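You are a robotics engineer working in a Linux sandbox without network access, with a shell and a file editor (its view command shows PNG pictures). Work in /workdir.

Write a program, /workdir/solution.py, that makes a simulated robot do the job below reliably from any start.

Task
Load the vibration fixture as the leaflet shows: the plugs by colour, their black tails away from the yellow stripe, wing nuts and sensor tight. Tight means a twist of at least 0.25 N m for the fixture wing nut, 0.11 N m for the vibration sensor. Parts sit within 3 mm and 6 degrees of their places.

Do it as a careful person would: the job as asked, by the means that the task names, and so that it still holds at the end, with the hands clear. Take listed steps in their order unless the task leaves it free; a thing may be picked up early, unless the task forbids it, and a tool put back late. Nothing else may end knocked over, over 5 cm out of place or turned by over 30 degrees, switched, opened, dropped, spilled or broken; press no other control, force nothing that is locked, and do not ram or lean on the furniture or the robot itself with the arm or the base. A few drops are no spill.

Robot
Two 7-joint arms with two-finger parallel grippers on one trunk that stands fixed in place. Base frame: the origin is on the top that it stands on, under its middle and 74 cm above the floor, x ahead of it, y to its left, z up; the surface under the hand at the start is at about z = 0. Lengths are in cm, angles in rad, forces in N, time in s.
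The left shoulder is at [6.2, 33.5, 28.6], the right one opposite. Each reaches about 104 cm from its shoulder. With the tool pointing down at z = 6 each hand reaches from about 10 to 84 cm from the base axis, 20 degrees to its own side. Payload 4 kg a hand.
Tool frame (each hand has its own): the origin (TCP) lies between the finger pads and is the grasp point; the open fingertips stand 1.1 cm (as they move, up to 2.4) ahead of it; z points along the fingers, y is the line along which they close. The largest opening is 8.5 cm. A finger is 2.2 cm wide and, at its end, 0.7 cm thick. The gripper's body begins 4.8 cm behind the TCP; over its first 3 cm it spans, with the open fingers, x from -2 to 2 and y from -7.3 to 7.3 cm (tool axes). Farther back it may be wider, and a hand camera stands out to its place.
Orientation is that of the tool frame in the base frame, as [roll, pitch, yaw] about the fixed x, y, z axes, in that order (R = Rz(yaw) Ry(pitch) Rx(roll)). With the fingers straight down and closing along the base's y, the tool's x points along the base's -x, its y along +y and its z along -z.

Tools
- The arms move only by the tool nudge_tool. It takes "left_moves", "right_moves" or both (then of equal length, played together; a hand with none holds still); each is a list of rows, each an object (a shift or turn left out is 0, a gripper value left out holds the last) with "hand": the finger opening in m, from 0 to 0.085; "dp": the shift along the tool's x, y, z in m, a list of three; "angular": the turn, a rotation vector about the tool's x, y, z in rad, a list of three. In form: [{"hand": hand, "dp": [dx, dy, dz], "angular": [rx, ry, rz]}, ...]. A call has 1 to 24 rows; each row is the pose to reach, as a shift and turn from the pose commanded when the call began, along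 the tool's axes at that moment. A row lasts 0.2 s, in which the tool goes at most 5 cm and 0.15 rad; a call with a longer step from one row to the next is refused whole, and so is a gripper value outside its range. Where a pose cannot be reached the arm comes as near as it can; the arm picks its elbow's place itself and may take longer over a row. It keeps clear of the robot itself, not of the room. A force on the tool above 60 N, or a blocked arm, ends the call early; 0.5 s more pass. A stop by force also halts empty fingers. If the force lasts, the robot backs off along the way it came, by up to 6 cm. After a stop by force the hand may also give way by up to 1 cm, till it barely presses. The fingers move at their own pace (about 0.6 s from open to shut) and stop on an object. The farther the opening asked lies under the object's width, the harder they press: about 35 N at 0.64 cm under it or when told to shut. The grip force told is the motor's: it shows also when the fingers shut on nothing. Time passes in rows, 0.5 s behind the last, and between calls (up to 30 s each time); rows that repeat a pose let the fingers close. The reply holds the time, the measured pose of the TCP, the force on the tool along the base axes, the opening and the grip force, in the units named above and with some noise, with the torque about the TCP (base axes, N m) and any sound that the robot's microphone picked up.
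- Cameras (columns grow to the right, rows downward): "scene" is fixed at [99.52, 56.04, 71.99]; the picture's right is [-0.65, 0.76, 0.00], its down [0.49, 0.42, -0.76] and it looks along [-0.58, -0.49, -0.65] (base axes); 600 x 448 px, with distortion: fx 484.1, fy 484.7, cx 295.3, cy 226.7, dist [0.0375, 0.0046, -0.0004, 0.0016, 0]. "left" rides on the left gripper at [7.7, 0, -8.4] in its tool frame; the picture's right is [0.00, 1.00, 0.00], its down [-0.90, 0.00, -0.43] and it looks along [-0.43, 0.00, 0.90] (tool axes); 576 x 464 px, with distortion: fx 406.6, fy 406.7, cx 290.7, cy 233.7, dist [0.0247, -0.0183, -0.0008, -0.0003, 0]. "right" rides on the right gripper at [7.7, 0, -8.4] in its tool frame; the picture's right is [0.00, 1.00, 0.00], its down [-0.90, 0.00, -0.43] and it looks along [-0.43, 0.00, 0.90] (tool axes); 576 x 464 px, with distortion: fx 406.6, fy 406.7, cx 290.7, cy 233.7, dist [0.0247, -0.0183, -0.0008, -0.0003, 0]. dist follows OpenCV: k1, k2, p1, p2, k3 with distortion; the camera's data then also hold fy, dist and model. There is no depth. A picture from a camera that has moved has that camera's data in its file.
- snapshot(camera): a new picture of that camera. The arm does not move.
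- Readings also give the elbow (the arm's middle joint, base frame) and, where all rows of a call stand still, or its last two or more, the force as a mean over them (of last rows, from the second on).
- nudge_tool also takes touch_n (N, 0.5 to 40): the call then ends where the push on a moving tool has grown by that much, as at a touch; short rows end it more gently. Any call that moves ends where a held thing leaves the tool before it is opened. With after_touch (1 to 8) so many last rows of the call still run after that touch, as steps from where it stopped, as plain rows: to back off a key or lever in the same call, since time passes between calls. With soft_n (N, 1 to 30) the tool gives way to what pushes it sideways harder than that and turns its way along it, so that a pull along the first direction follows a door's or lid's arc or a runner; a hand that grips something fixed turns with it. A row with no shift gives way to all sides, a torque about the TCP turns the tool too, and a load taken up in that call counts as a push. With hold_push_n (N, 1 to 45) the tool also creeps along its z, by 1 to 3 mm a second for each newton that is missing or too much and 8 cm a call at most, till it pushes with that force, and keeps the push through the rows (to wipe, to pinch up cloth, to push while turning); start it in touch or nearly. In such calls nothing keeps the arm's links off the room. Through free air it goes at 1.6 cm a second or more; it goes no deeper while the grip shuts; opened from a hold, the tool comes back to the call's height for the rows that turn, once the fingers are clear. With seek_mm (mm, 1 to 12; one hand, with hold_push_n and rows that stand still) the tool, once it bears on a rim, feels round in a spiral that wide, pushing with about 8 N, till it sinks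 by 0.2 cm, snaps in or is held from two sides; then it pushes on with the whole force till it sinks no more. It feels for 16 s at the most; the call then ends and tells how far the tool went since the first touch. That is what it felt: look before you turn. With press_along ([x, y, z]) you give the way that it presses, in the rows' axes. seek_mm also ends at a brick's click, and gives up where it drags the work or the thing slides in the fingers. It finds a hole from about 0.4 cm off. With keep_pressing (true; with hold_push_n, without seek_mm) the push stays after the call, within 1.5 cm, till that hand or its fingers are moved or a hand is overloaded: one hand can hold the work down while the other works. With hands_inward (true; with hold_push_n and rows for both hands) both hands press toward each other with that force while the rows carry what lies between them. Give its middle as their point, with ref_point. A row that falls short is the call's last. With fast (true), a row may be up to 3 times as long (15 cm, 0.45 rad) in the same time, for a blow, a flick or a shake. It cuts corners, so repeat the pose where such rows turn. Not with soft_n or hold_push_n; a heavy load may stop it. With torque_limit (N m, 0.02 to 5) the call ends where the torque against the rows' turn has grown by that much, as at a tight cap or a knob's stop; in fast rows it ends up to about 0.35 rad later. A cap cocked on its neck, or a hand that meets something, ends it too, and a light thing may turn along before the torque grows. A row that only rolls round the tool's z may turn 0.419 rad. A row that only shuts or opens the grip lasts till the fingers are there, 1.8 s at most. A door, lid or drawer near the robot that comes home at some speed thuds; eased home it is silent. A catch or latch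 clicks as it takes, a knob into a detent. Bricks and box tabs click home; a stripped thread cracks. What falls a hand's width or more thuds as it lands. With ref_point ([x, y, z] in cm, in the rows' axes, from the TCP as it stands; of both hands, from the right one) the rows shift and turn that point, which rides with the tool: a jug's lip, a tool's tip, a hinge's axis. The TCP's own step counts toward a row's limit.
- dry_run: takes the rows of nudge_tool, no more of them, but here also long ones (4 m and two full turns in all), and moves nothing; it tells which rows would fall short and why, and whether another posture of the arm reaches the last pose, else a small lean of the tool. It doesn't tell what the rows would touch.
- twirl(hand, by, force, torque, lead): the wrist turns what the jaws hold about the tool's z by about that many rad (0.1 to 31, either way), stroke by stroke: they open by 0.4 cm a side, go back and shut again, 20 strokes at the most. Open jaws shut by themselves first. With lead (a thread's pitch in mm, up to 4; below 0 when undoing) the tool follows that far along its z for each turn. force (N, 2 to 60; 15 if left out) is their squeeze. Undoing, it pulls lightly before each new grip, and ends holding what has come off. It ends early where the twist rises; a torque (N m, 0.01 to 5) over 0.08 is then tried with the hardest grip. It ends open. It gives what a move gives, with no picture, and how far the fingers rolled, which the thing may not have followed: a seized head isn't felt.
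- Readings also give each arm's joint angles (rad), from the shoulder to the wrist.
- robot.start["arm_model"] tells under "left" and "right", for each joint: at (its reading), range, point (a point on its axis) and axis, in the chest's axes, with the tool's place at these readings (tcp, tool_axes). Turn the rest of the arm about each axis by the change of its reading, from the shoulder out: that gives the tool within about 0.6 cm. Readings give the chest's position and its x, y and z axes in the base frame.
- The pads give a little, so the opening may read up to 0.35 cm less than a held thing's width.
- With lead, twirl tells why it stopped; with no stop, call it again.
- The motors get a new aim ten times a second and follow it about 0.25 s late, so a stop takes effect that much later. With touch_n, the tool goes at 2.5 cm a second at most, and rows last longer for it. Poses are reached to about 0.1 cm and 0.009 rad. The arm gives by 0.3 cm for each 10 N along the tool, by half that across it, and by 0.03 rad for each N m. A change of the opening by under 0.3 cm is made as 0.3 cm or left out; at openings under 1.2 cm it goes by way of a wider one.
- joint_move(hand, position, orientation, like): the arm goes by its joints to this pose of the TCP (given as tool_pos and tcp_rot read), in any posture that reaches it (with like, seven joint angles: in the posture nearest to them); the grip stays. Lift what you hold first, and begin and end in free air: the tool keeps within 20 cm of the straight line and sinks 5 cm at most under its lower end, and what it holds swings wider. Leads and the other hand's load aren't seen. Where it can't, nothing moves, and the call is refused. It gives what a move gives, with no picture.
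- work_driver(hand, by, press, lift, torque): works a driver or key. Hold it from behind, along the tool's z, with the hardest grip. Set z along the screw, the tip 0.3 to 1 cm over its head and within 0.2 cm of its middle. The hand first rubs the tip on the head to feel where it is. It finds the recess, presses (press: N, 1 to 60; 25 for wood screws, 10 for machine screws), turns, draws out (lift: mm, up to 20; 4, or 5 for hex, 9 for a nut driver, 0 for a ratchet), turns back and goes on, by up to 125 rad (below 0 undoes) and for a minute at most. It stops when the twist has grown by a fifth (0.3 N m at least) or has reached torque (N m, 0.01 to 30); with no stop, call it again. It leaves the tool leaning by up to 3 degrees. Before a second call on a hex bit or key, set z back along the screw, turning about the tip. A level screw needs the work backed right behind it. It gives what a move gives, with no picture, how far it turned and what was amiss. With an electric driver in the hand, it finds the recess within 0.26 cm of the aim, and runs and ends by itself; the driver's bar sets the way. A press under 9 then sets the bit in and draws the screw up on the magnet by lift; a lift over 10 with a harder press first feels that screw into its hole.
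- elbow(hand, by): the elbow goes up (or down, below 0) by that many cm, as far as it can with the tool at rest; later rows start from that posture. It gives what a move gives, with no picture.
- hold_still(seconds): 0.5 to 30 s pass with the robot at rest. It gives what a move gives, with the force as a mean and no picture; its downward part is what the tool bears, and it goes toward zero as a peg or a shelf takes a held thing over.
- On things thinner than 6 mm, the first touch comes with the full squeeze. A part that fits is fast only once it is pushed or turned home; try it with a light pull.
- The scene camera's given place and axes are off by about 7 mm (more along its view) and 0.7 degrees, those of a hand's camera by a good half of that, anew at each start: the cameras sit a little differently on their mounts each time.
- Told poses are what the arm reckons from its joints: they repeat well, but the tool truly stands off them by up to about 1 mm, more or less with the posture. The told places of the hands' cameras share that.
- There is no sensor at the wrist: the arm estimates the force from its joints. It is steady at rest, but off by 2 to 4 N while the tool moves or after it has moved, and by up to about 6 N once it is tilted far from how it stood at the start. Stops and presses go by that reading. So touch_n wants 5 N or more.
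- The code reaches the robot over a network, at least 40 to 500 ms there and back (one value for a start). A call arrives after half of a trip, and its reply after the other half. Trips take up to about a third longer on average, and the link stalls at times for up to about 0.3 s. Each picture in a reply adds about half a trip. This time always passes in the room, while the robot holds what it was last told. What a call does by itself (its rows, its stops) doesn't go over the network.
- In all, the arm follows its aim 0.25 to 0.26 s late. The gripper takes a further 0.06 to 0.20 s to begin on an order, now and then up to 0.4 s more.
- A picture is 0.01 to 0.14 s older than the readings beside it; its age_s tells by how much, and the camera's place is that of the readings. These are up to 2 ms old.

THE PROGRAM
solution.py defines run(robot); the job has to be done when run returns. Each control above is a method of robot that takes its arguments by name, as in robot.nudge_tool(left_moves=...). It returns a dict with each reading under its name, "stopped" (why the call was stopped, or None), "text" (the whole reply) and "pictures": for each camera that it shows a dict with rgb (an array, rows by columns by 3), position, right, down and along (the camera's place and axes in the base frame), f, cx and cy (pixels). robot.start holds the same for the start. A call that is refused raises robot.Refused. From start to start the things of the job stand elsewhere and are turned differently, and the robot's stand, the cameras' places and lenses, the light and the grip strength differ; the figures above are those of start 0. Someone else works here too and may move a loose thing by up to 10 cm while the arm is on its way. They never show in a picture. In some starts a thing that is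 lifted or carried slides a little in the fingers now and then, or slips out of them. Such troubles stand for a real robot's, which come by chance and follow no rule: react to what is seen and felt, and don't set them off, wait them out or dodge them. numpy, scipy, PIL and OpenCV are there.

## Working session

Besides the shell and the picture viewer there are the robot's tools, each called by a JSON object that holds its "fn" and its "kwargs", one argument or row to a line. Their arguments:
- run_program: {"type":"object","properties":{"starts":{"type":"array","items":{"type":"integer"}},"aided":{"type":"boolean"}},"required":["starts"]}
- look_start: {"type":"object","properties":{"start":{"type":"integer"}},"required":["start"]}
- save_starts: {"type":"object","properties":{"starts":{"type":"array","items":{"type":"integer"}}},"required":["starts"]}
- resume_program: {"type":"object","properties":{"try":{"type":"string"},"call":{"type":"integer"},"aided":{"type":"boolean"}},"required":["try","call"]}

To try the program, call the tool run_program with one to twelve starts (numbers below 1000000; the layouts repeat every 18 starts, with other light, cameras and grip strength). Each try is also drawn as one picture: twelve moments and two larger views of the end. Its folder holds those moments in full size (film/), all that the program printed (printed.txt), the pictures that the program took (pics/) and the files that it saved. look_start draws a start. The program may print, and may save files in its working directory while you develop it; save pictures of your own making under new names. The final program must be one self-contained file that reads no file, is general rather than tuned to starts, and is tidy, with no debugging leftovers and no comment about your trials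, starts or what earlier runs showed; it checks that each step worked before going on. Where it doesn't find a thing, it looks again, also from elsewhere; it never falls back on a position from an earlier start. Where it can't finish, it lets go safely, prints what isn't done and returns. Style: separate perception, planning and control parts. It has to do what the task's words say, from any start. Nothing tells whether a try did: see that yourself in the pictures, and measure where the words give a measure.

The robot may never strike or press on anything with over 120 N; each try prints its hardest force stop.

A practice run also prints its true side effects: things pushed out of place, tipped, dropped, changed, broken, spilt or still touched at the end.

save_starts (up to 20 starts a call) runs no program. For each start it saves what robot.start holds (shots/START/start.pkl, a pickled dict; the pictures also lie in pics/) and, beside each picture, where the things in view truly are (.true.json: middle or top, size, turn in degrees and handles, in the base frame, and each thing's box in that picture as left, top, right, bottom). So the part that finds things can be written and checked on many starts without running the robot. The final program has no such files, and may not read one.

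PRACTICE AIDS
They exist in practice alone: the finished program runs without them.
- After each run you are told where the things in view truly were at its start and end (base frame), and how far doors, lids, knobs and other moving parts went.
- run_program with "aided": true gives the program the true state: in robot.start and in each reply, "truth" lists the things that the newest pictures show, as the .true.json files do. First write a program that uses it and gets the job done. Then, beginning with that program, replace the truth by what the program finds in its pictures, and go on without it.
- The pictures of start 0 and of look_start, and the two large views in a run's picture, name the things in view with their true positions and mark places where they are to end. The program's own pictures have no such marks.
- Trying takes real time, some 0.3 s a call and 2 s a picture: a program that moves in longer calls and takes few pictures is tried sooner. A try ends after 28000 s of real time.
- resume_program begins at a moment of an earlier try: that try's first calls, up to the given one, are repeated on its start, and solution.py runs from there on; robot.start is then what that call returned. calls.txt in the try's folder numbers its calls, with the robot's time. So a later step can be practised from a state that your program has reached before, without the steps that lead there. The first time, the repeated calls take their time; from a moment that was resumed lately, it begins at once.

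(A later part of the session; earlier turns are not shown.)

{"fn": "run_program", "kwargs": {
  "starts": [2,3,7],
  "aided": true
}}

```text
start 2: the program ran to its end; ended at 166 s after 119 calls; force stops 0; side effects: none; picture: runs/019_start2/film.png
truly, at the start (base frame, cm): fixture base middle [52.9, 8.2, 5.7], turned -107.0 degrees; plug saddle middle [76.0, 12.7, 1.8], turned -175.0 degrees; blue field plug middle [32.2, 9.9, 1.4], turned -20.0 degrees; orange field plug middle [20.6, 2.1, 1.4], turned 157.0 degrees; grey field plug middle [23.2, 20.5, 1.4], turned 12.0 degrees; plug saddle middle [77.3, 0.9, 1.8], turned -175.0 degrees; grey field plug middle [27.5, -2.4, 1.4], turned -180.0 degrees; blue field plug middle [10.8, -10.8, 1.4], turned -23.0 degrees; orange field plug middle [40.3, -10.2, 1.4], turned 159.0 degrees; clamp bar middle [74.2, -9.1, 1.0], turned 3.0 degrees; fixture wing nut middle [58.3, -10.4, 0.9], turned 133.0 degrees; fixture wing nut middle [47.2, -12.2, 0.9], turned -25.0 degrees; vibration sensor middle [36.1, -1.2, 0.9], turned 24.0 degrees; leaflet middle [49.9, -27.1, 13.3], turned 180.0 degrees; patch chart middle [42.0, -50.1, 13.3], turned 0.0 degrees
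truly, at the end (base frame, cm): fixture base middle [52.9, 8.2, 5.7], turned -107.0 degrees; plug saddle middle [76.0, 12.7, 1.8], turned -175.0 degrees; blue field plug middle [32.2, 9.9, 1.4], turned -20.0 degrees; orange field plug middle [20.6, 2.1, 1.4], turned 157.0 degrees; grey field plug middle [23.2, 20.5, 1.4], turned 12.0 degrees; plug saddle middle [77.3, 0.9, 1.8], turned -175.0 degrees; grey field plug middle [27.5, -2.4, 1.4], turned -180.0 degrees; blue field plug middle [10.8, -10.8, 1.4], turned -23.0 degrees; orange field plug middle [40.3, -10.2, 1.4], turned 159.0 degrees; clamp bar middle [74.2, -9.1, 1.0], turned 3.0 degrees; fixture wing nut middle [50.8, 35.7, 0.8], turned -15.0 degrees; fixture wing nut middle [52.7, 16.4, 2.2], turned 68.0 degrees; vibration sensor middle [36.1, -1.2, 0.9], turned 24.0 degrees; patch chart middle [42.0, -50.1, 13.3], turned 0.0 degrees

start 3: the program ran to its end; ended at 195 s after 119 calls; force stops 0; side effects: none; picture: runs/019_start3/film.png
truly, at the start (base frame, cm): fixture base middle [51.9, 7.4, 5.7], turned 170.0 degrees; plug saddle middle [70.3, 27.4, 1.8], turned -28.0 degrees; blue field plug middle [36.0, 8.1, 1.4], turned 178.0 degrees; orange field plug middle [37.7, 22.4, 1.4], turned -66.0 degrees; grey field plug middle [26.1, 8.7, 1.4], turned 42.0 degrees; plug saddle middle [76.7, 6.1, 1.8], turned -130.0 degrees; grey field plug middle [31.1, -15.9, 1.4], turned -153.0 degrees; blue field plug middle [16.0, 9.9, 1.4], turned -150.0 degrees; orange field plug middle [36.7, -5.2, 1.4], turned 172.0 degrees; clamp bar middle [80.8, -10.5, 1.0], turned -166.0 degrees; fixture wing nut middle [61.0, -5.3, 0.9], turned -137.0 degrees; fixture wing nut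 middle [59.1, -12.7, 0.9], turned 53.0 degrees; vibration sensor middle [48.1, -8.5, 0.9], turned 10.0 degrees; leaflet middle [60.6, -26.9, 13.3], turned -179.0 degrees; patch chart middle [47.0, -50.1, 13.3], turned 0.0 degrees
truly, at the end (base frame, cm): fixture base middle [51.9, 7.4, 5.7], turned 170.0 degrees; plug saddle middle [70.3, 27.4, 1.8], turned -28.0 degrees; blue field plug middle [36.0, 8.1, 1.4], turned 178.0 degrees; orange field plug middle [37.7, 22.4, 1.4], turned -66.0 degrees; grey field plug middle [26.1, 8.7, 1.4], turned 42.0 degrees; plug saddle middle [76.7, 6.1, 1.8], turned -130.0 degrees; grey field plug middle [31.1, -15.9, 1.4], turned -153.0 degrees; blue field plug middle [16.0, 9.9, 1.4], turned -150.0 degrees; orange field plug middle [36.7, -5.2, 1.4], turned 172.0 degrees; clamp bar middle [80.8, -10.5, 1.0], turned -166.0 degrees; fixture wing nut middle [50.5, 35.9, 0.8], turned -14.0 degrees; fixture wing nut middle [53.2, 15.6, 0.8], turned 12.0 degrees; vibration sensor middle [48.1, -8.5, 0.9], turned 10.0 degrees; patch chart middle [47.0, -50.1, 13.3], turned 0.0 degrees

start 7: the program ran to its end; ended at 170 s after 115 calls; force stops 0; side effects: none; picture: runs/019_start7/film.png
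truly, at the start (base frame, cm): fixture base middle [45.6, 2.0, 5.7], turned -176.0 degrees; plug saddle middle [56.9, 16.3, 1.8], turned -11.0 degrees; blue field plug middle [38.9, 18.2, 1.4], turned 152.0 degrees; orange field plug middle [29.7, 6.1, 1.4], turned -20.0 degrees; grey field plug middle [9.4, 0.2, 1.4], turned -179.0 degrees; plug saddle middle [71.8, 4.7, 1.8], turned -175.0 degrees; grey field plug middle [23.1, 3.3, 1.4], turned 173.0 degrees; blue field plug middle [16.6, -18.5, 1.4], turned 144.0 degrees; orange field plug middle [19.8, -9.2, 1.4], turned -99.0 degrees; clamp bar middle [77.0, -6.3, 1.0], turned 172.0 degrees; fixture wing nut middle [59.8, -4.0, 0.9], turned -78.0 degrees; fixture wing nut middle [36.4, -9.3, 0.9], turned -26.0 degrees; vibration sensor middle [29.8, -4.7, 0.9], turned 142.0 degrees; leaflet middle [48.9, -27.3, 13.3], turned 179.0 degrees; patch chart middle [42.0, -50.1, 13.3], turned 0.0 degrees
truly, at the end (base frame, cm): fixture base middle [45.6, 2.0, 5.7], turned -176.0 degrees; plug saddle middle [56.9, 16.3, 1.8], turned -11.0 degrees; blue field plug middle [38.9, 18.2, 1.4], turned 152.0 degrees; orange field plug middle [29.7, 6.1, 1.4], turned -20.0 degrees; grey field plug middle [9.4, 0.2, 1.4], turned -179.0 degrees; plug saddle middle [71.8, 4.7, 1.8], turned -175.0 degrees; grey field plug middle [23.1, 3.3, 1.4], turned 173.0 degrees; blue field plug middle [16.6, -18.5, 1.4], turned 144.0 degrees; orange field plug middle [19.8, -9.2, 1.4], turned -99.0 degrees; clamp bar middle [77.0, -6.3, 1.0], turned 172.0 degrees; fixture wing nut middle [50.8, 33.5, 0.8], turned -7.0 degrees; fixture wing nut middle [57.0, 33.0, 0.8], turned -2.0 degrees; vibration sensor middle [29.8, -4.7,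 0.9], turned 142.0 degrees; patch chart middle [42.0, -50.1, 13.3], turned 0.0 degrees
```

```bash
cd /workdir; for d in runs/019*; do echo $d; grep "NUT\|REFUSED" $d/log.txt | grep -v reloc | sed "s/{'name': 'fixture wing nut', //; s/'size': [^]]*\], //; s/NUT //" | cut -c1-110 | tr '\n' '|' | sed 's/|touch/\ntouch/g'; echo; done
```

```text
runs/019_start2
touch -0.01 [2.7, 1.5, 2.3]|take 1 rho 0 90 [0.0, 1.7] -> 3.88 18.5 [3.3, 0.0, 3.3] True
touch -0.02 [2.3, 0.7, 0.4]|take 2 rho 0.11 90 [-0.6, 2.3] -> 3.28 0.0 [1.2, 1.1, 3.3] False
touch -0.03 [0.6, 0.1, 2.8]|take 3 rho -0.11 90 [-0.6, 2.3] -> 3.88 18.2 [1.3, 0.4, 4.3] True
touch -0.02 [0.9, -0.7, 1.0]|take 4 rho -0.11 90 [-0.6, 2.3] -> 3.88 18.9 [2.3, -0.6, 2.2] True
touch -0.01 [0.9, -0.9, 2.0]|take 5 rho -0.11 90 [-0.6, 2.3] -> 3.84 18.5 [2.6, -1.4, 3.3] True|expected z 3.035404469403772 3.11|result 'centre': [43.2, 33.9, 1.0], 'yaw': -13.0, 'tilt': 0, 'foot_top_z': [0.0, 2.1]} [43.5 33.1  0. ]
touch -0.02 [2.6, 2.1, 0.1]|take 6 rho 0 90 [0.0, 1.7] -> 3.88 19.1 [3.0, 0.8, 2.7] True
touch -0.06 [2.0, 0.3, 0.8]|take 7 rho 0 0 [0.0, 2.1] -> 3.88 19.0 [2.4, 2.0, 3.8] True
touch -0.06 [0.6, 1.8, 1.0]|take 8 rho 0 0 [0.0, 2.1] -> 3.88 18.3 [1.4, -0.9, 3.3] True
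touch -0.04 [1.1, 0.1, 1.1]|take 9 rho 0 0 [0.0, 2.1] -> 3.88 18.9 [1.7, 0.6, 4.1] True|expected z 2.9417693003184007 2.82|result 'centre': [50.8, 35.7, 0.8], 'yaw': -15.0, 'tilt': 90, 'foot_top_z': [-0.6, 2.3]} [50.3 34.9  0. ]|
runs/019_start3
touch -0.12 [-1.9, -0.7, -0.5]|take 1 rho 0 90 [0.0, 1.7] -> 3.88 21.8 [-1.3, 0.2, 2.0] True
touch -0.08 [-2.5, -0.4, -0.4]|take 2 rho 0.11 90 [-0.6, 2.3] -> 3.27 0.0 [-1.5, -2.6, 0.6] False
touch -0.12 [-2.0, -1.9, 1.2]|take 3 rho -0.11 90 [-0.6, 2.3] -> 3.88 17.5 [-0.8, -2.0, 2.0] True
touch -0.12 [-4.8, -1.9, -0.1]|take 4 rho -0.11 90 [-0.6, 2.3] -> 3.84 17.4 [-1.7, 1.7, 1.8] True
touch -0.11 [-1.6, -0.6, 1.9]|take 5 rho -0.11 90 [-0.6, 2.3] -> 3.84 18.6 [0.1, -1.9, 1.5] True|expected z 3.0354044694037747 3.09|result 'centre': [43.3, 33.7, 1.0], 'yaw': -14.0, 'tilt': 0, 'foot_top_z': [0.0, 2.1]} [43.4 32.9  0. ]|REFUSED left [ 59.89863551 -13.30181502  22.29280218] it found no way there; nothing moved [ 0.61  1.37  0.46 
touch -0.12 [-3.3, -0.6, 3.9]|take 6 rho 0 90 [0.0, 1.7] -> 3.88 22.8 [-2.6, -2.1, -2.3] True|REFUSED left [50.         31.         20.29280218] it found no way there; nothing moved [ 0.04  0.41  0.    1.
touch -0.11 [-1.6, -1.2, 1.8]|take 7 rho 0 0 [0.0, 2.1] -> 3.88 22.8 [-2.8, -1.6, 1.1] True
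touch -0.12 [-0.7, -2.4, 0.4]|take 8 rho 0 0 [0.0, 2.1] -> 3.88 22.6 [-3.0, -2.2, 1.7] True
touch -0.11 [-1.3, -1.4, -0.2]|take 9 rho 0 0 [0.0, 2.1] -> 3.88 22.0 [-2.0, -1.5, 0.0] True|expected z 2.9417693003184047 2.68|result 'centre': [50.5, 35.9, 0.8], 'yaw': -14.0, 'tilt': 90, 'foot_top_z': [-0.6, 2.3]} [50.5 34.8  0. ]|
runs/019_start7
touch -0.12 [-0.5, -0.8, 1.8]|take 1 rho 0 90 [0.0, 1.7] -> 3.88 18.2 [-1.6, 0.4, 2.2] True
touch -0.07 [-0.3, 0.4, 0.2]|take 2 rho 0.11 90 [-0.6, 2.3] -> 3.88 17.9 [-1.1, 0.9, 3.3] True
touch -0.1 [-1.1, 1.6, 1.0]|take 3 rho 0.11 90 [-0.6, 2.3] -> 3.88 18.4 [-1.1, 0.2, 3.1] True
touch -0.07 [-0.2, 0.2, 0.5]|take 4 rho 0.11 90 [-0.6, 2.3] -> 3.84 17.0 [-0.7, -0.2, 2.0] True|expected z 3.035404469403772 2.36|result 'centre': [50.6, 33.1, 0.8], 'yaw': 8.0, 'tilt': 90, 'foot_top_z': [-0.6, 2.3]} [42.8 33.   0. ]
touch -0.1 [0.2, 1.1, 1.9]|take 5 rho 0 90 [0.0, 1.7] -> 3.88 17.7 [-0.6, 1.3, 2.2] True
touch -0.11 [-0.8, -0.3, 1.2]|take 7 rho 0 129 [-0.5, 2.1] -> 3.91 19.0 [-0.5, 0.1, 2.7] True
touch -0.13 [-0.7, 0.2, 1.0]|take 9 rho 0 129 [-0.5, 2.1] -> 3.88 18.4 [-0.9, 0.4, 3.5] True
touch -0.12 [-0.9, 1.0, 0.4]|take 11 rho 0 129 [-0.5, 2.1] -> 3.88 18.8 [-0.5, 0.0, 2.9] True|expected z 2.9417693003184024 2.92|result 'centre': [57.0, 33.0, 0.8], 'yaw': -2.0, 'tilt': 90, 'foot_top_z': [-0.6, 2.3]} [57.2 33.   0. ]|
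```

```bash
cd /workdir; grep -A9 "NUT take 4 " runs/019_start7/log.txt | sed -E 's/ q \[[^]]*\]//' | cut -c1-200; echo; grep -A6 "NUT take 6 " runs/019_start2/log.txt | sed -E 's/ q \[[^]]*\]//' | cut -c1-230
```

```text
NUT take 4 rho 0.11 90 [-0.6, 2.3] -> 3.84 17.0 [-0.7, -0.2, 2.0] True
move left [49.4  30.8   7.65] err [-0.09  0.03 -0.02] [-0.001  0.    -0.003] F [-0.6, 0.3, -0.9] w 3.84 t 74.3 stop None [] 1.1
grip 0 -> 0.0 24.3 [-0.7, 0.0, -0.1] stopped in row 2 (left hand): the held thing left the tool; the commanded pose is now the measured one
move left [43.09 34.63  8.04] err [-0.11  0.03 -0.02] [ 0.004 -0.004 -0.002] F [0.5, 1.2, -0.5] w 0.0 t 78.2 stop None [] 1.8
move left [43.09 34.63  4.04] err [-0.11 -0.01 -0.03] [-0.     0.    -0.001] F [0.2, 2.1, -1.9] w 0.0 t 79.1 stop None [] 0.7
move left [43.09 34.63  2.44] err [-0.08 -0.01 -0.08] [-0.    -0.004 -0.002] F [0.0, 2.0, -0.6] w 0.0 t 80.6 stop None [] 0.9
   touch at [43.01, 34.62, 2.36] None [-0.44, -0.04, 0.05]
NUT expected z 3.035404469403772 2.36
grip 5.2 -> 5.24 0.1 [0.3, 2.1, -0.6] None
move left [43.09 34.63  9.04] err [-0.1   0.01  0.01] [ 0.002 -0.008 -0.002] F [-0.5, 2.1, -0.9] w 5.24 t 83.6 stop None [] 0.6

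NUT take 6 rho 0 90 [0.0, 1.7] -> 3.88 19.1 [3.0, 0.8, 2.7] True
move left [ 46.78 -13.11  20.29] err [-0.02 -0.14  0.1 ] [-0.001  0.007 -0.004] F [3.5, -0.1, 0.1] w 3.88 t 111.2 stop None [] 1.9
jmove left [50.  31.  20.3] ik [ 0.04  0.41  0.    1.69 -0.    1.04 -1.61] 0.0 got [0.271, 0.527, 0.023, 1.478, -0.019, 1.134, -1.707] err [  4.04 -10.86   0.45] t 113.5 stopped (left hand): the held thing left the tool; the comma
move left [50.   31.    3.29] err [  3.84 -11.55   0.54] [-0.    -0.009  0.117] F [-0.7, 0.4, -0.2] w 3.32 t 115.0 stop None [] 1.0
move left [50.   31.    1.79] err [  3.96 -11.58   2.03] [ 0.001 -0.009  0.115] F [1.3, -0.6, -0.9] w 3.32 t 116.1 stop stopped in row 2 (left hand): the force on the tool changed by as much as was asked; the commanded pose now li
   touch at [53.96, 19.42, 3.82] stopped in row 2 (left hand): the force on the tool changed by as much as was asked; the commanded pose now lies on the row's line, as far along as the tool got [0.09, 0.21, 0.21]
grip 4.6 -> 4.64 0.1 [1.5, -0.9, -1.6] None
```

```bash
cd /workdir; ls; ls dev runs; cat dev/explib.py; cat dev/t8.py
```

```text
dev
pics
runs
shots
solution.py
start0
tab.py
dev:
explib.py
flt.sh
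kin0.py
mont.py
rolllib.py
t1.py
t2.py
t3.py
t4.py
t5.py
t6.py
t7.py
t8.py
zoom.py

runs:
002_start1
003_start0
004_start0
005_start0
006_start0
007_start0
008_start0
009_start0
010_start0
011_start0
012_start0
013_start0
014_start0
015_start0
016_start10
016_start13
016_start16
016_start2
016_start4
016_start8
017_start10
017_start2
017_start7
017_start9
018_start2
018_start3
018_start7
019_start2
019_start3
019_start7
z.png
import numpy as np, cv2, pickle, time, json
from scipy.spatial.transform import Rotation as Rot

def rpy2R(r): return Rot.from_euler('xyz', r).as_matrix()
def Rz(a): return Rot.from_euler('z', a).as_matrix()
def Ry(a): return Rot.from_euler('y', a).as_matrix()
def Rx(a): return Rot.from_euler('x', a).as_matrix()
DOWN = np.diag([-1., 1, -1])
def down(yaw=0., pitch=0.): return Rz(yaw) @ DOWN @ Ry(pitch)
CAM = np.array([7.7, 0, -8.4]); CAMDIR = np.array([-0.4305, 0, 0.9026])

class Ex:
    def __init__(s, robot):
        s.r = robot; s.last = robot.start; s.n = 0
        if 'left_tool_pos' not in s.last:
            t = s.last.get('truth'); s.last = robot.hold_still(seconds=0.5); s.last['truth'] = t
        s.cmd = {h: s.meas(h) for h in ('left', 'right')}
    def meas(s, h): return np.array(s.last[h+'_tool_pos'], float), rpy2R(s.last[h+'_tcp_rot'])
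    def note(s, r, tag=''):
        s.last = r
        print(tag, '|', r['text'].replace('\n', '; '), '| pics', list(r.get('pictures', {})))
        return r
    def move(s, h, p=None, R=None, hand=None, step=4.5, astep=0.14, quiet=False, **kw):
        p0, R0 = s.cmd[h]
        p = p0 if p is None else np.array(p, float); R = R0 if R is None else R
        rv = Rot.from_matrix(R0.T @ R).as_rotvec()
        n = int(max(1, np.ceil(np.linalg.norm(p-p0)/step), np.ceil(np.linalg.norm(rv)/astep)))
        poses = [(p0+(p-p0)*k/n, R0 @ Rot.from_rotvec(rv*k/n).as_matrix()) for k in range(1, n+1)]
        for i in range(0, n, 24):
            pa, Ra = s.cmd[h]; rows = []
            for q, Q in poses[i:i+24]:
                row = {'dp': (Ra.T @ (q-pa)/100).tolist(), 'angular': Rot.from_matrix(Ra.T @ Q).as_rotvec().tolist()}
                if hand is not None: row['hand'] = hand/100
                rows.append(row)
            t = time.time()
            r = s.r.nudge_tool(**{h+'_moves': rows}, **kw); s.last = r
            s.cmd[h] = poses[min(i+24, n)-1]
            m = s.meas(h)
            print('move', h, np.round(s.cmd[h][0], 2), 'err', np.round(m[0]-s.cmd[h][0], 2), np.round(Rot.from_matrix(s.cmd[h][1].T@m[1]).as_rotvec(), 3), 'F', r[h+'_wrist_force'], 'w', r[h+'_width'], 'q', r[h+'_joint angles'], 't', r['time_s'], 'stop', r['stopped'], list(r.get('pictures', {})), round(time.time()-t, 1))
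            if not quiet: print('   ', r['text'].replace('\n', '; '))
            if r['stopped']:
                s.cmd[h] = m; break
        return r
    def snap(s, cam, name):
        r = s.r.snapshot(camera=cam); s.last = {**s.last, **r}
        pickle.dump(r, open(f'{name}.pkl', 'wb'))
        cv2.imwrite(f'{name}.png', r['pictures'][cam]['rgb'][..., ::-1])
        return r
    def look(s, h, target, R, dist, name):
        p = np.array(target, float) - R @ (CAM + CAMDIR*dist)
        s.move(h, p, R, quiet=True)
        return s.snap(h, name)

def rodr(a, t):
    K = np.array([[0, -a[2], a[1]], [a[2], 0, -a[0]], [-a[1], a[0], 0]])
    return np.eye(3) + np.sin(t)*K + (1-np.cos(t))*K@K

class Kin:
    def __init__(s, start, h):
        m = start['arm_model'][h]
        s.at = np.array(m['at']); s.rng = np.array(m['range']); s.pt = np.array(m['point']) + start['chest position']
        s.ax = np.array(m['axis']); s.ax /= np.linalg.norm(s.ax, axis=1)[:, None]
        s.tcp = np.array(m['tcp']) + start['chest position']
        s.R0 = Rot.from_matrix(np.array(m['tool_axes']).T).as_matrix()
    def fk(s, q):
        R = np.eye(3); t = np.zeros(3); P = []; A = []
        for i in range(7):
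            P.append(R@s.pt[i]+t); A.append(R@s.ax[i])
            Q = rodr(s.ax[i], q[i]-s.at[i]); t = t + R@(s.pt[i]-Q@s.pt[i]); R = R@Q
        return R@s.tcp+t, R@s.R0, np.array(P), np.array(A)
    def ik(s, p, R, q):
        q = np.array(q, float)
        for it in range(150):
            x, Q, P, A = s.fk(q)
            e = np.r_[(p-x)/30, Rot.from_matrix(R@Q.T).as_rotvec()]
            J = np.vstack([np.cross(A, x-P).T/30, A.T])
            Jp = J.T@np.linalg.inv(J@J.T+1e-4*np.eye(6))
            g = np.zeros(7); g[2] = -0.3*q[2]
            dq = Jp@e + (np.eye(7)-Jp@J)@g*(it < 100)
            dq *= min(1, 0.3/np.abs(dq).max())
            q = np.clip(q+dq, s.rng[:, 0]+0.03, s.rng[:, 1]-0.03)
            if np.abs(dq).max() < 1e-4: break
        return q, np.linalg.norm(e)*30
    def solve(s, p, R):
        w = p - 31*R[:, 2] - s.pt[1]; az = np.arctan2(w[1], w[0]); best = None
        for q7 in (0, 2, -2):
            q, e = s.ik(p, R, [az*np.sign(s.ax[0][2]), .6, 0, 1.3, 0, 1.2, q7])
            if best is None or e < best[1]-0.01: best = q, e
        return best

def jmove(e, h, p, R, quiet=True):
    k = Kin(e.r.start, h) if not hasattr(e, 'kin') else e.kin[h]
    q, err = k.solve(np.array(p, float), R); t = time.time()
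    try:
        r = e.r.joint_move(hand=h, position=[float(v) for v in p], orientation=Rot.from_matrix(R).as_euler('xyz').tolist(), like=q.tolist())
    except e.r.Refused as x:
        print('REFUSED', h, p, x, np.round(q, 2), round(err, 2)); return None
    e.last = r; e.cmd[h] = (np.array(p, float), R); m = e.meas(h)
    print('jmove', h, np.round(p, 1), 'ik', np.round(q, 2), round(err, 2), 'got', r[h+'_joint angles'], 'err', np.round(m[0]-p, 2), 't', r['time_s'], r['stopped'], round(time.time()-t, 1))
    if not quiet: print(r['text'])
    return r
def jlook(e, h, target, R, dist, name):
    p = np.array(target, float) - R @ (CAM + CAMDIR*dist)
    if jmove(e, h, p, R): return e.snap(h, name)

def tip(w): return np.sqrt(32.6-(w/2-.49)**2)-3.27
def grip(e, h, w):
    r = e.r.nudge_tool(**{h+'_moves': [{'hand': w/100}]*2}); e.last = r
    print('grip', w, '->', r[h+'_width'], r[h+'_gripper_force'], r[h+'_wrist_force'], r['stopped'])
    return r
def touch(e, h, d, n=6, **kw):
    p, R = e.cmd[h]
    r = e.move(h, p+np.array(d, float), R, step=0.4, quiet=True, touch_n=n, **kw)
    print('   touch at', r[h+'_tool_pos'], r['stopped'], r[h+'_moment']); return r
def show(e, name, d=16, dz=-1.5):
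    # the left hand shows what it holds to the right camera, from two sides
    p = np.array([45, 8, 38.])
    jmove(e, 'left', p, down(np.pi))
    jlook(e, 'right', p+[0, 0, dz], down(np.pi/2, -1.126), d+6, name+'_a')
    e.move('left', p, down(np.pi/2), quiet=True); e.snap('right', name+'_b')

L = 'left'; pi = np.pi
def things(e, name): return [t for t in e.last['truth'] if name in t['name']]
def near(e, name, xy): return min(things(e, name), key=lambda t: np.hypot(t['centre'][0]-xy[0], t['centre'][1]-xy[1]))
def wrap(a): return (a+pi) % (2*pi)-pi
def outward(p, yaw):
    az = np.arctan2(p[1]-(33.5 if L == "left" else -33.5), p[0]-6)+pi
    return yaw if abs(wrap(yaw-az)) < pi/2 else yaw+pi
def go(e, p, R, **kw): return e.move(L, p, R, quiet=True, **kw)
def rest(e, h=L):
    r = e.r.hold_still(seconds=0.5); e.last = r; print('   rest', r[h+'_tool_pos'], r[h+'_wrist_force'], r[h+'_moment']); return r

B = np.array([44.9, 12.6, 0]); BY = np.radians(3); BR = Rz(BY); Z = np.array([0, 0, 1.])
def relocate(e, name, xy, up_deg, length, sg, w, spot, to_deg):
    t = near(e, name, xy); c = np.array(t['centre']); a = np.radians(up_deg); u = np.array([np.cos(a), np.sin(a), 0])
    foot = c-u*length/2; p = foot+sg*u; p[2] = tip(w)+0.15; y = outward(p, a); R = down(y)
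    jmove(e, L, p+[0, 0, 20], R); go(e, p+[0, 0, 4], R, hand=w+1.6); go(e, p, R); grip(e, L, 0); e.snap(L, name+'_topgrip'); go(e, p+[0, 0, 14], R)
    b = np.radians(to_deg); R = down(y+b-a); u = np.array([np.cos(b), np.sin(b), 0]); q = np.array([spot[0], spot[1], p[2]])+sg*u
    jmove(e, L, q+[0, 0, 14], R); go(e, q+[0, 0, .6], R); touch(e, L, [0, 0, -1]); grip(e, L, w+1); go(e, q+[0, 0, 14], R); e.snap(L, name+'_reloc'); print(near(e, name, q))
def upright(e, name, xy, up_deg, length, s1, w, tag):
    t = near(e, name, xy); c = np.array(t['centre']); a = np.radians(up_deg); u = np.array([np.cos(a), np.sin(a), 0])
    foot = c-u*length/2; k = np.sqrt(.5); s = s1-1.1*k+k*tip(w); h = 0.15+1.1*k+k*tip(w)
    d = -k*u-k*Z; x = -(k*u-k*Z); R = np.c_[x, np.cross(d, x), d]
    p = foot+s*u; p[2] = h
    jmove(e, L, p+[0, 0, 14], R); go(e, p+[0, 0, 5], R, hand=w+1.6); e.snap(L, tag+'_pre'); go(e, p+[0, 0, 1], R); touch(e, L, [0, 0, -1]); grip(e, L, 0); e.snap(L, tag+'_grip')
    go(e, p+[0, 0, 4], R); Q = Rot.from_rotvec(np.cross(u, Z)*pi/2).as_matrix()
    spot = np.array([c[0], c[1], 0]); p2 = spot+Q@(p-foot); go(e, p2+[0, 0, 4], Q@R); e.snap(L, tag+'_turned')
    go(e, p2+[0, 0, .8], Q@R); touch(e, L, [0, 0, -1.2]); print('expected', p2); rest(e); grip(e, L, w+1.6); go(e, p2+[0, 0, 10], Q@R); e.snap(L, tag+'_stand'); print(near(e, name, spot))
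def squeeze(e, widths, clear=0.12):
    p, R = e.cmd[L]; rows = []
    for w in widths:
        z = tip(w)+clear
        rows.append({'hand': w/100, 'dp': (R.T@np.array([0, 0, z-p[2]])/100).tolist()})
    r = e.r.nudge_tool(**{L+"_moves": rows}); e.last = r; e.cmd[L] = (np.array([p[0], p[1], z]), R)
    if r['stopped']: e.cmd[L] = e.meas(L)
    print("squeeze", r[L+"_width"], r[L+"_gripper_force"], r[L+"_wrist_force"], r["stopped"])
import sys
def tipgrasp(t, th, rho, sc, cam):
    a = np.radians(t['yaw']-90); u = np.array([np.cos(a), np.sin(a), 0]); foot = np.array([*t['centre'][:2], 0])-u
    if t['tilt'] > 100: foot = foot-0.1*u
    d = -np.sin(th)*u-np.cos(th)*Z; x = cam*(np.cos(th)*u-np.sin(th)*Z); R = np.c_[x, np.cross(d, x), d]
    p = foot+(sc+tip(3.8)*np.sin(th))*u+(0.1+1.1*np.sin(th)+tip(3.8)*np.cos(th))*Z
    Q = Rot.from_rotvec(u*rho).as_matrix(); c = foot+0.85*Z
    p = c+Q@(p-c); R = Q@R
    low = min((p+R@[sx*1.1, sy*2.45, tip(3.8)])[2] for sx in (-1, 1) for sy in (-1, 1)); p[2] += 0.03-low
    return p, R, foot, u
def take(e, t, th, cam, sc, first=True, rhos=None):
    for rho in rhos or ([0, .11, -.11] if t['foot_top_z'][0] > -0.2 or t['tilt'] > 100 else [.11, -.11, .11, -.11]):
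        p, R, foot, u = tipgrasp(t, th, rho, sc, cam)
        if first: jmove(e, L, p+[0, 0, 20], R); first = False
        go(e, p+[0, 0, 4], R, hand=4.6); e.snap(L, 'pre%d' % e.n); e.n += 1; t2 = near(e, 'nut', p)
        if np.hypot(*(np.array(t2['centre'])-t['centre'])[:2]) > 0.3: return take(e, t2, th, cam, sc, False)
        go(e, p+[0, 0, .5], R); touch(e, L, [0, 0, -1.2]); z0 = e.meas(L)[0][2]; print('NUT touch', round(z0-p[2], 2), e.last[L+'_wrist_force']); go(e, np.r_[p[:2], z0-0.02], R); r = grip(e, L, 3.3); e.snap(L, 'grip%d' % e.n)
        ok = r[L+'_width'] > 3.6 and r[L+'_gripper_force'] > 12
        print('NUT take', e.n, 'rho', rho, t['tilt'], t['foot_top_z'], '->', r[L+'_width'], r[L+'_gripper_force'], r[L+'_wrist_force'], ok)
        if ok: e.rho = rho; return p, R, foot, u
        grip(e, L, 4.6); go(e, p+[0, 0, 4], R); e.snap(L, 'miss'); t = near(e, 'nut', p)
def run(robot):
    global L
    out = sys.stdout; sys.stdout = open('log.txt', 'w')
    e = Ex(robot); e.kin = {h: Kin(robot.start, h) for h in ('left', 'right')}
    nuts = things(e, 'nut')
    jmove(e, 'right', np.array([25, -50, 42.]), down(pi-1.0))
    for n, t in enumerate(nuts):
        a = np.radians(t['yaw']-90); cam = 1 if np.sin(a) > 0 else -1
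        g = take(e, t, 0, cam, 2.0)
        if g is None: go(e, e.cmd[L][0]+[0, 0, 18], e.cmd[L][1]); continue
        p, R, foot, u = g; go(e, p+[0, 0, 18], R)
        spot = np.array([50, 33, 0]); Q = Rz(-pi/2-a)
        p2 = spot+Q@(p-foot); R2 = Q@R
        jmove(e, L, p2+[0, 0, 18], R2); go(e, p2+[0, 0, 1], R2); touch(e, L, [0, 0, -1.5]); rhos = None
        for k in range(3):
            grip(e, L, 4.6); go(e, p2+[0, 0, 4], R2); e.snap(L, f'reloc{n}'); t = near(e, 'nut', spot); print('NUT relocated', t)
            if k == 0: go(e, p2+[0, 0, 20], R2)
            g = take(e, t, 0.1*(k == 2), 1, 2.0, k == 0, rhos)
            if g is None: break
            p2, R2 = g[:2]; rhos = [e.rho, -e.rho, e.rho]
        if g is None: go(e, e.cmd[L][0]+[0, 0, 18], e.cmd[L][1]); continue
        p, R, foot, u = g; go(e, p+[0, 0, 5], R); grip(e, L, 0); th2 = np.radians(63)
        d = np.sin(th2)*u-np.cos(th2)*Z; x = (np.cos(th2)*u+np.sin(th2)*Z); R2 = np.c_[x, np.cross(d, x), d]
        spot = foot+[-7+14*n, 0, 0]
        p2 = spot+R2@R.T@(p-foot); go(e, p2+[0, 0, 5], R2); go(e, p2+[0, 0, 1], R2); touch(e, L, [0, 0, -1.6]); print('NUT expected z', p2[2], e.meas(L)[0][2]); e.snap(L, f'down{n}'); grip(e, L, 5.2); go(e, p2+[0, 0, 6], R2); go(e, spot+[0, 0, 20], R); e.snap(L, f'stand{n}')
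        print('NUT result', near(e, 'nut', spot), np.round(spot, 1))
    sys.stdout.flush(); sys.stdout = out
```

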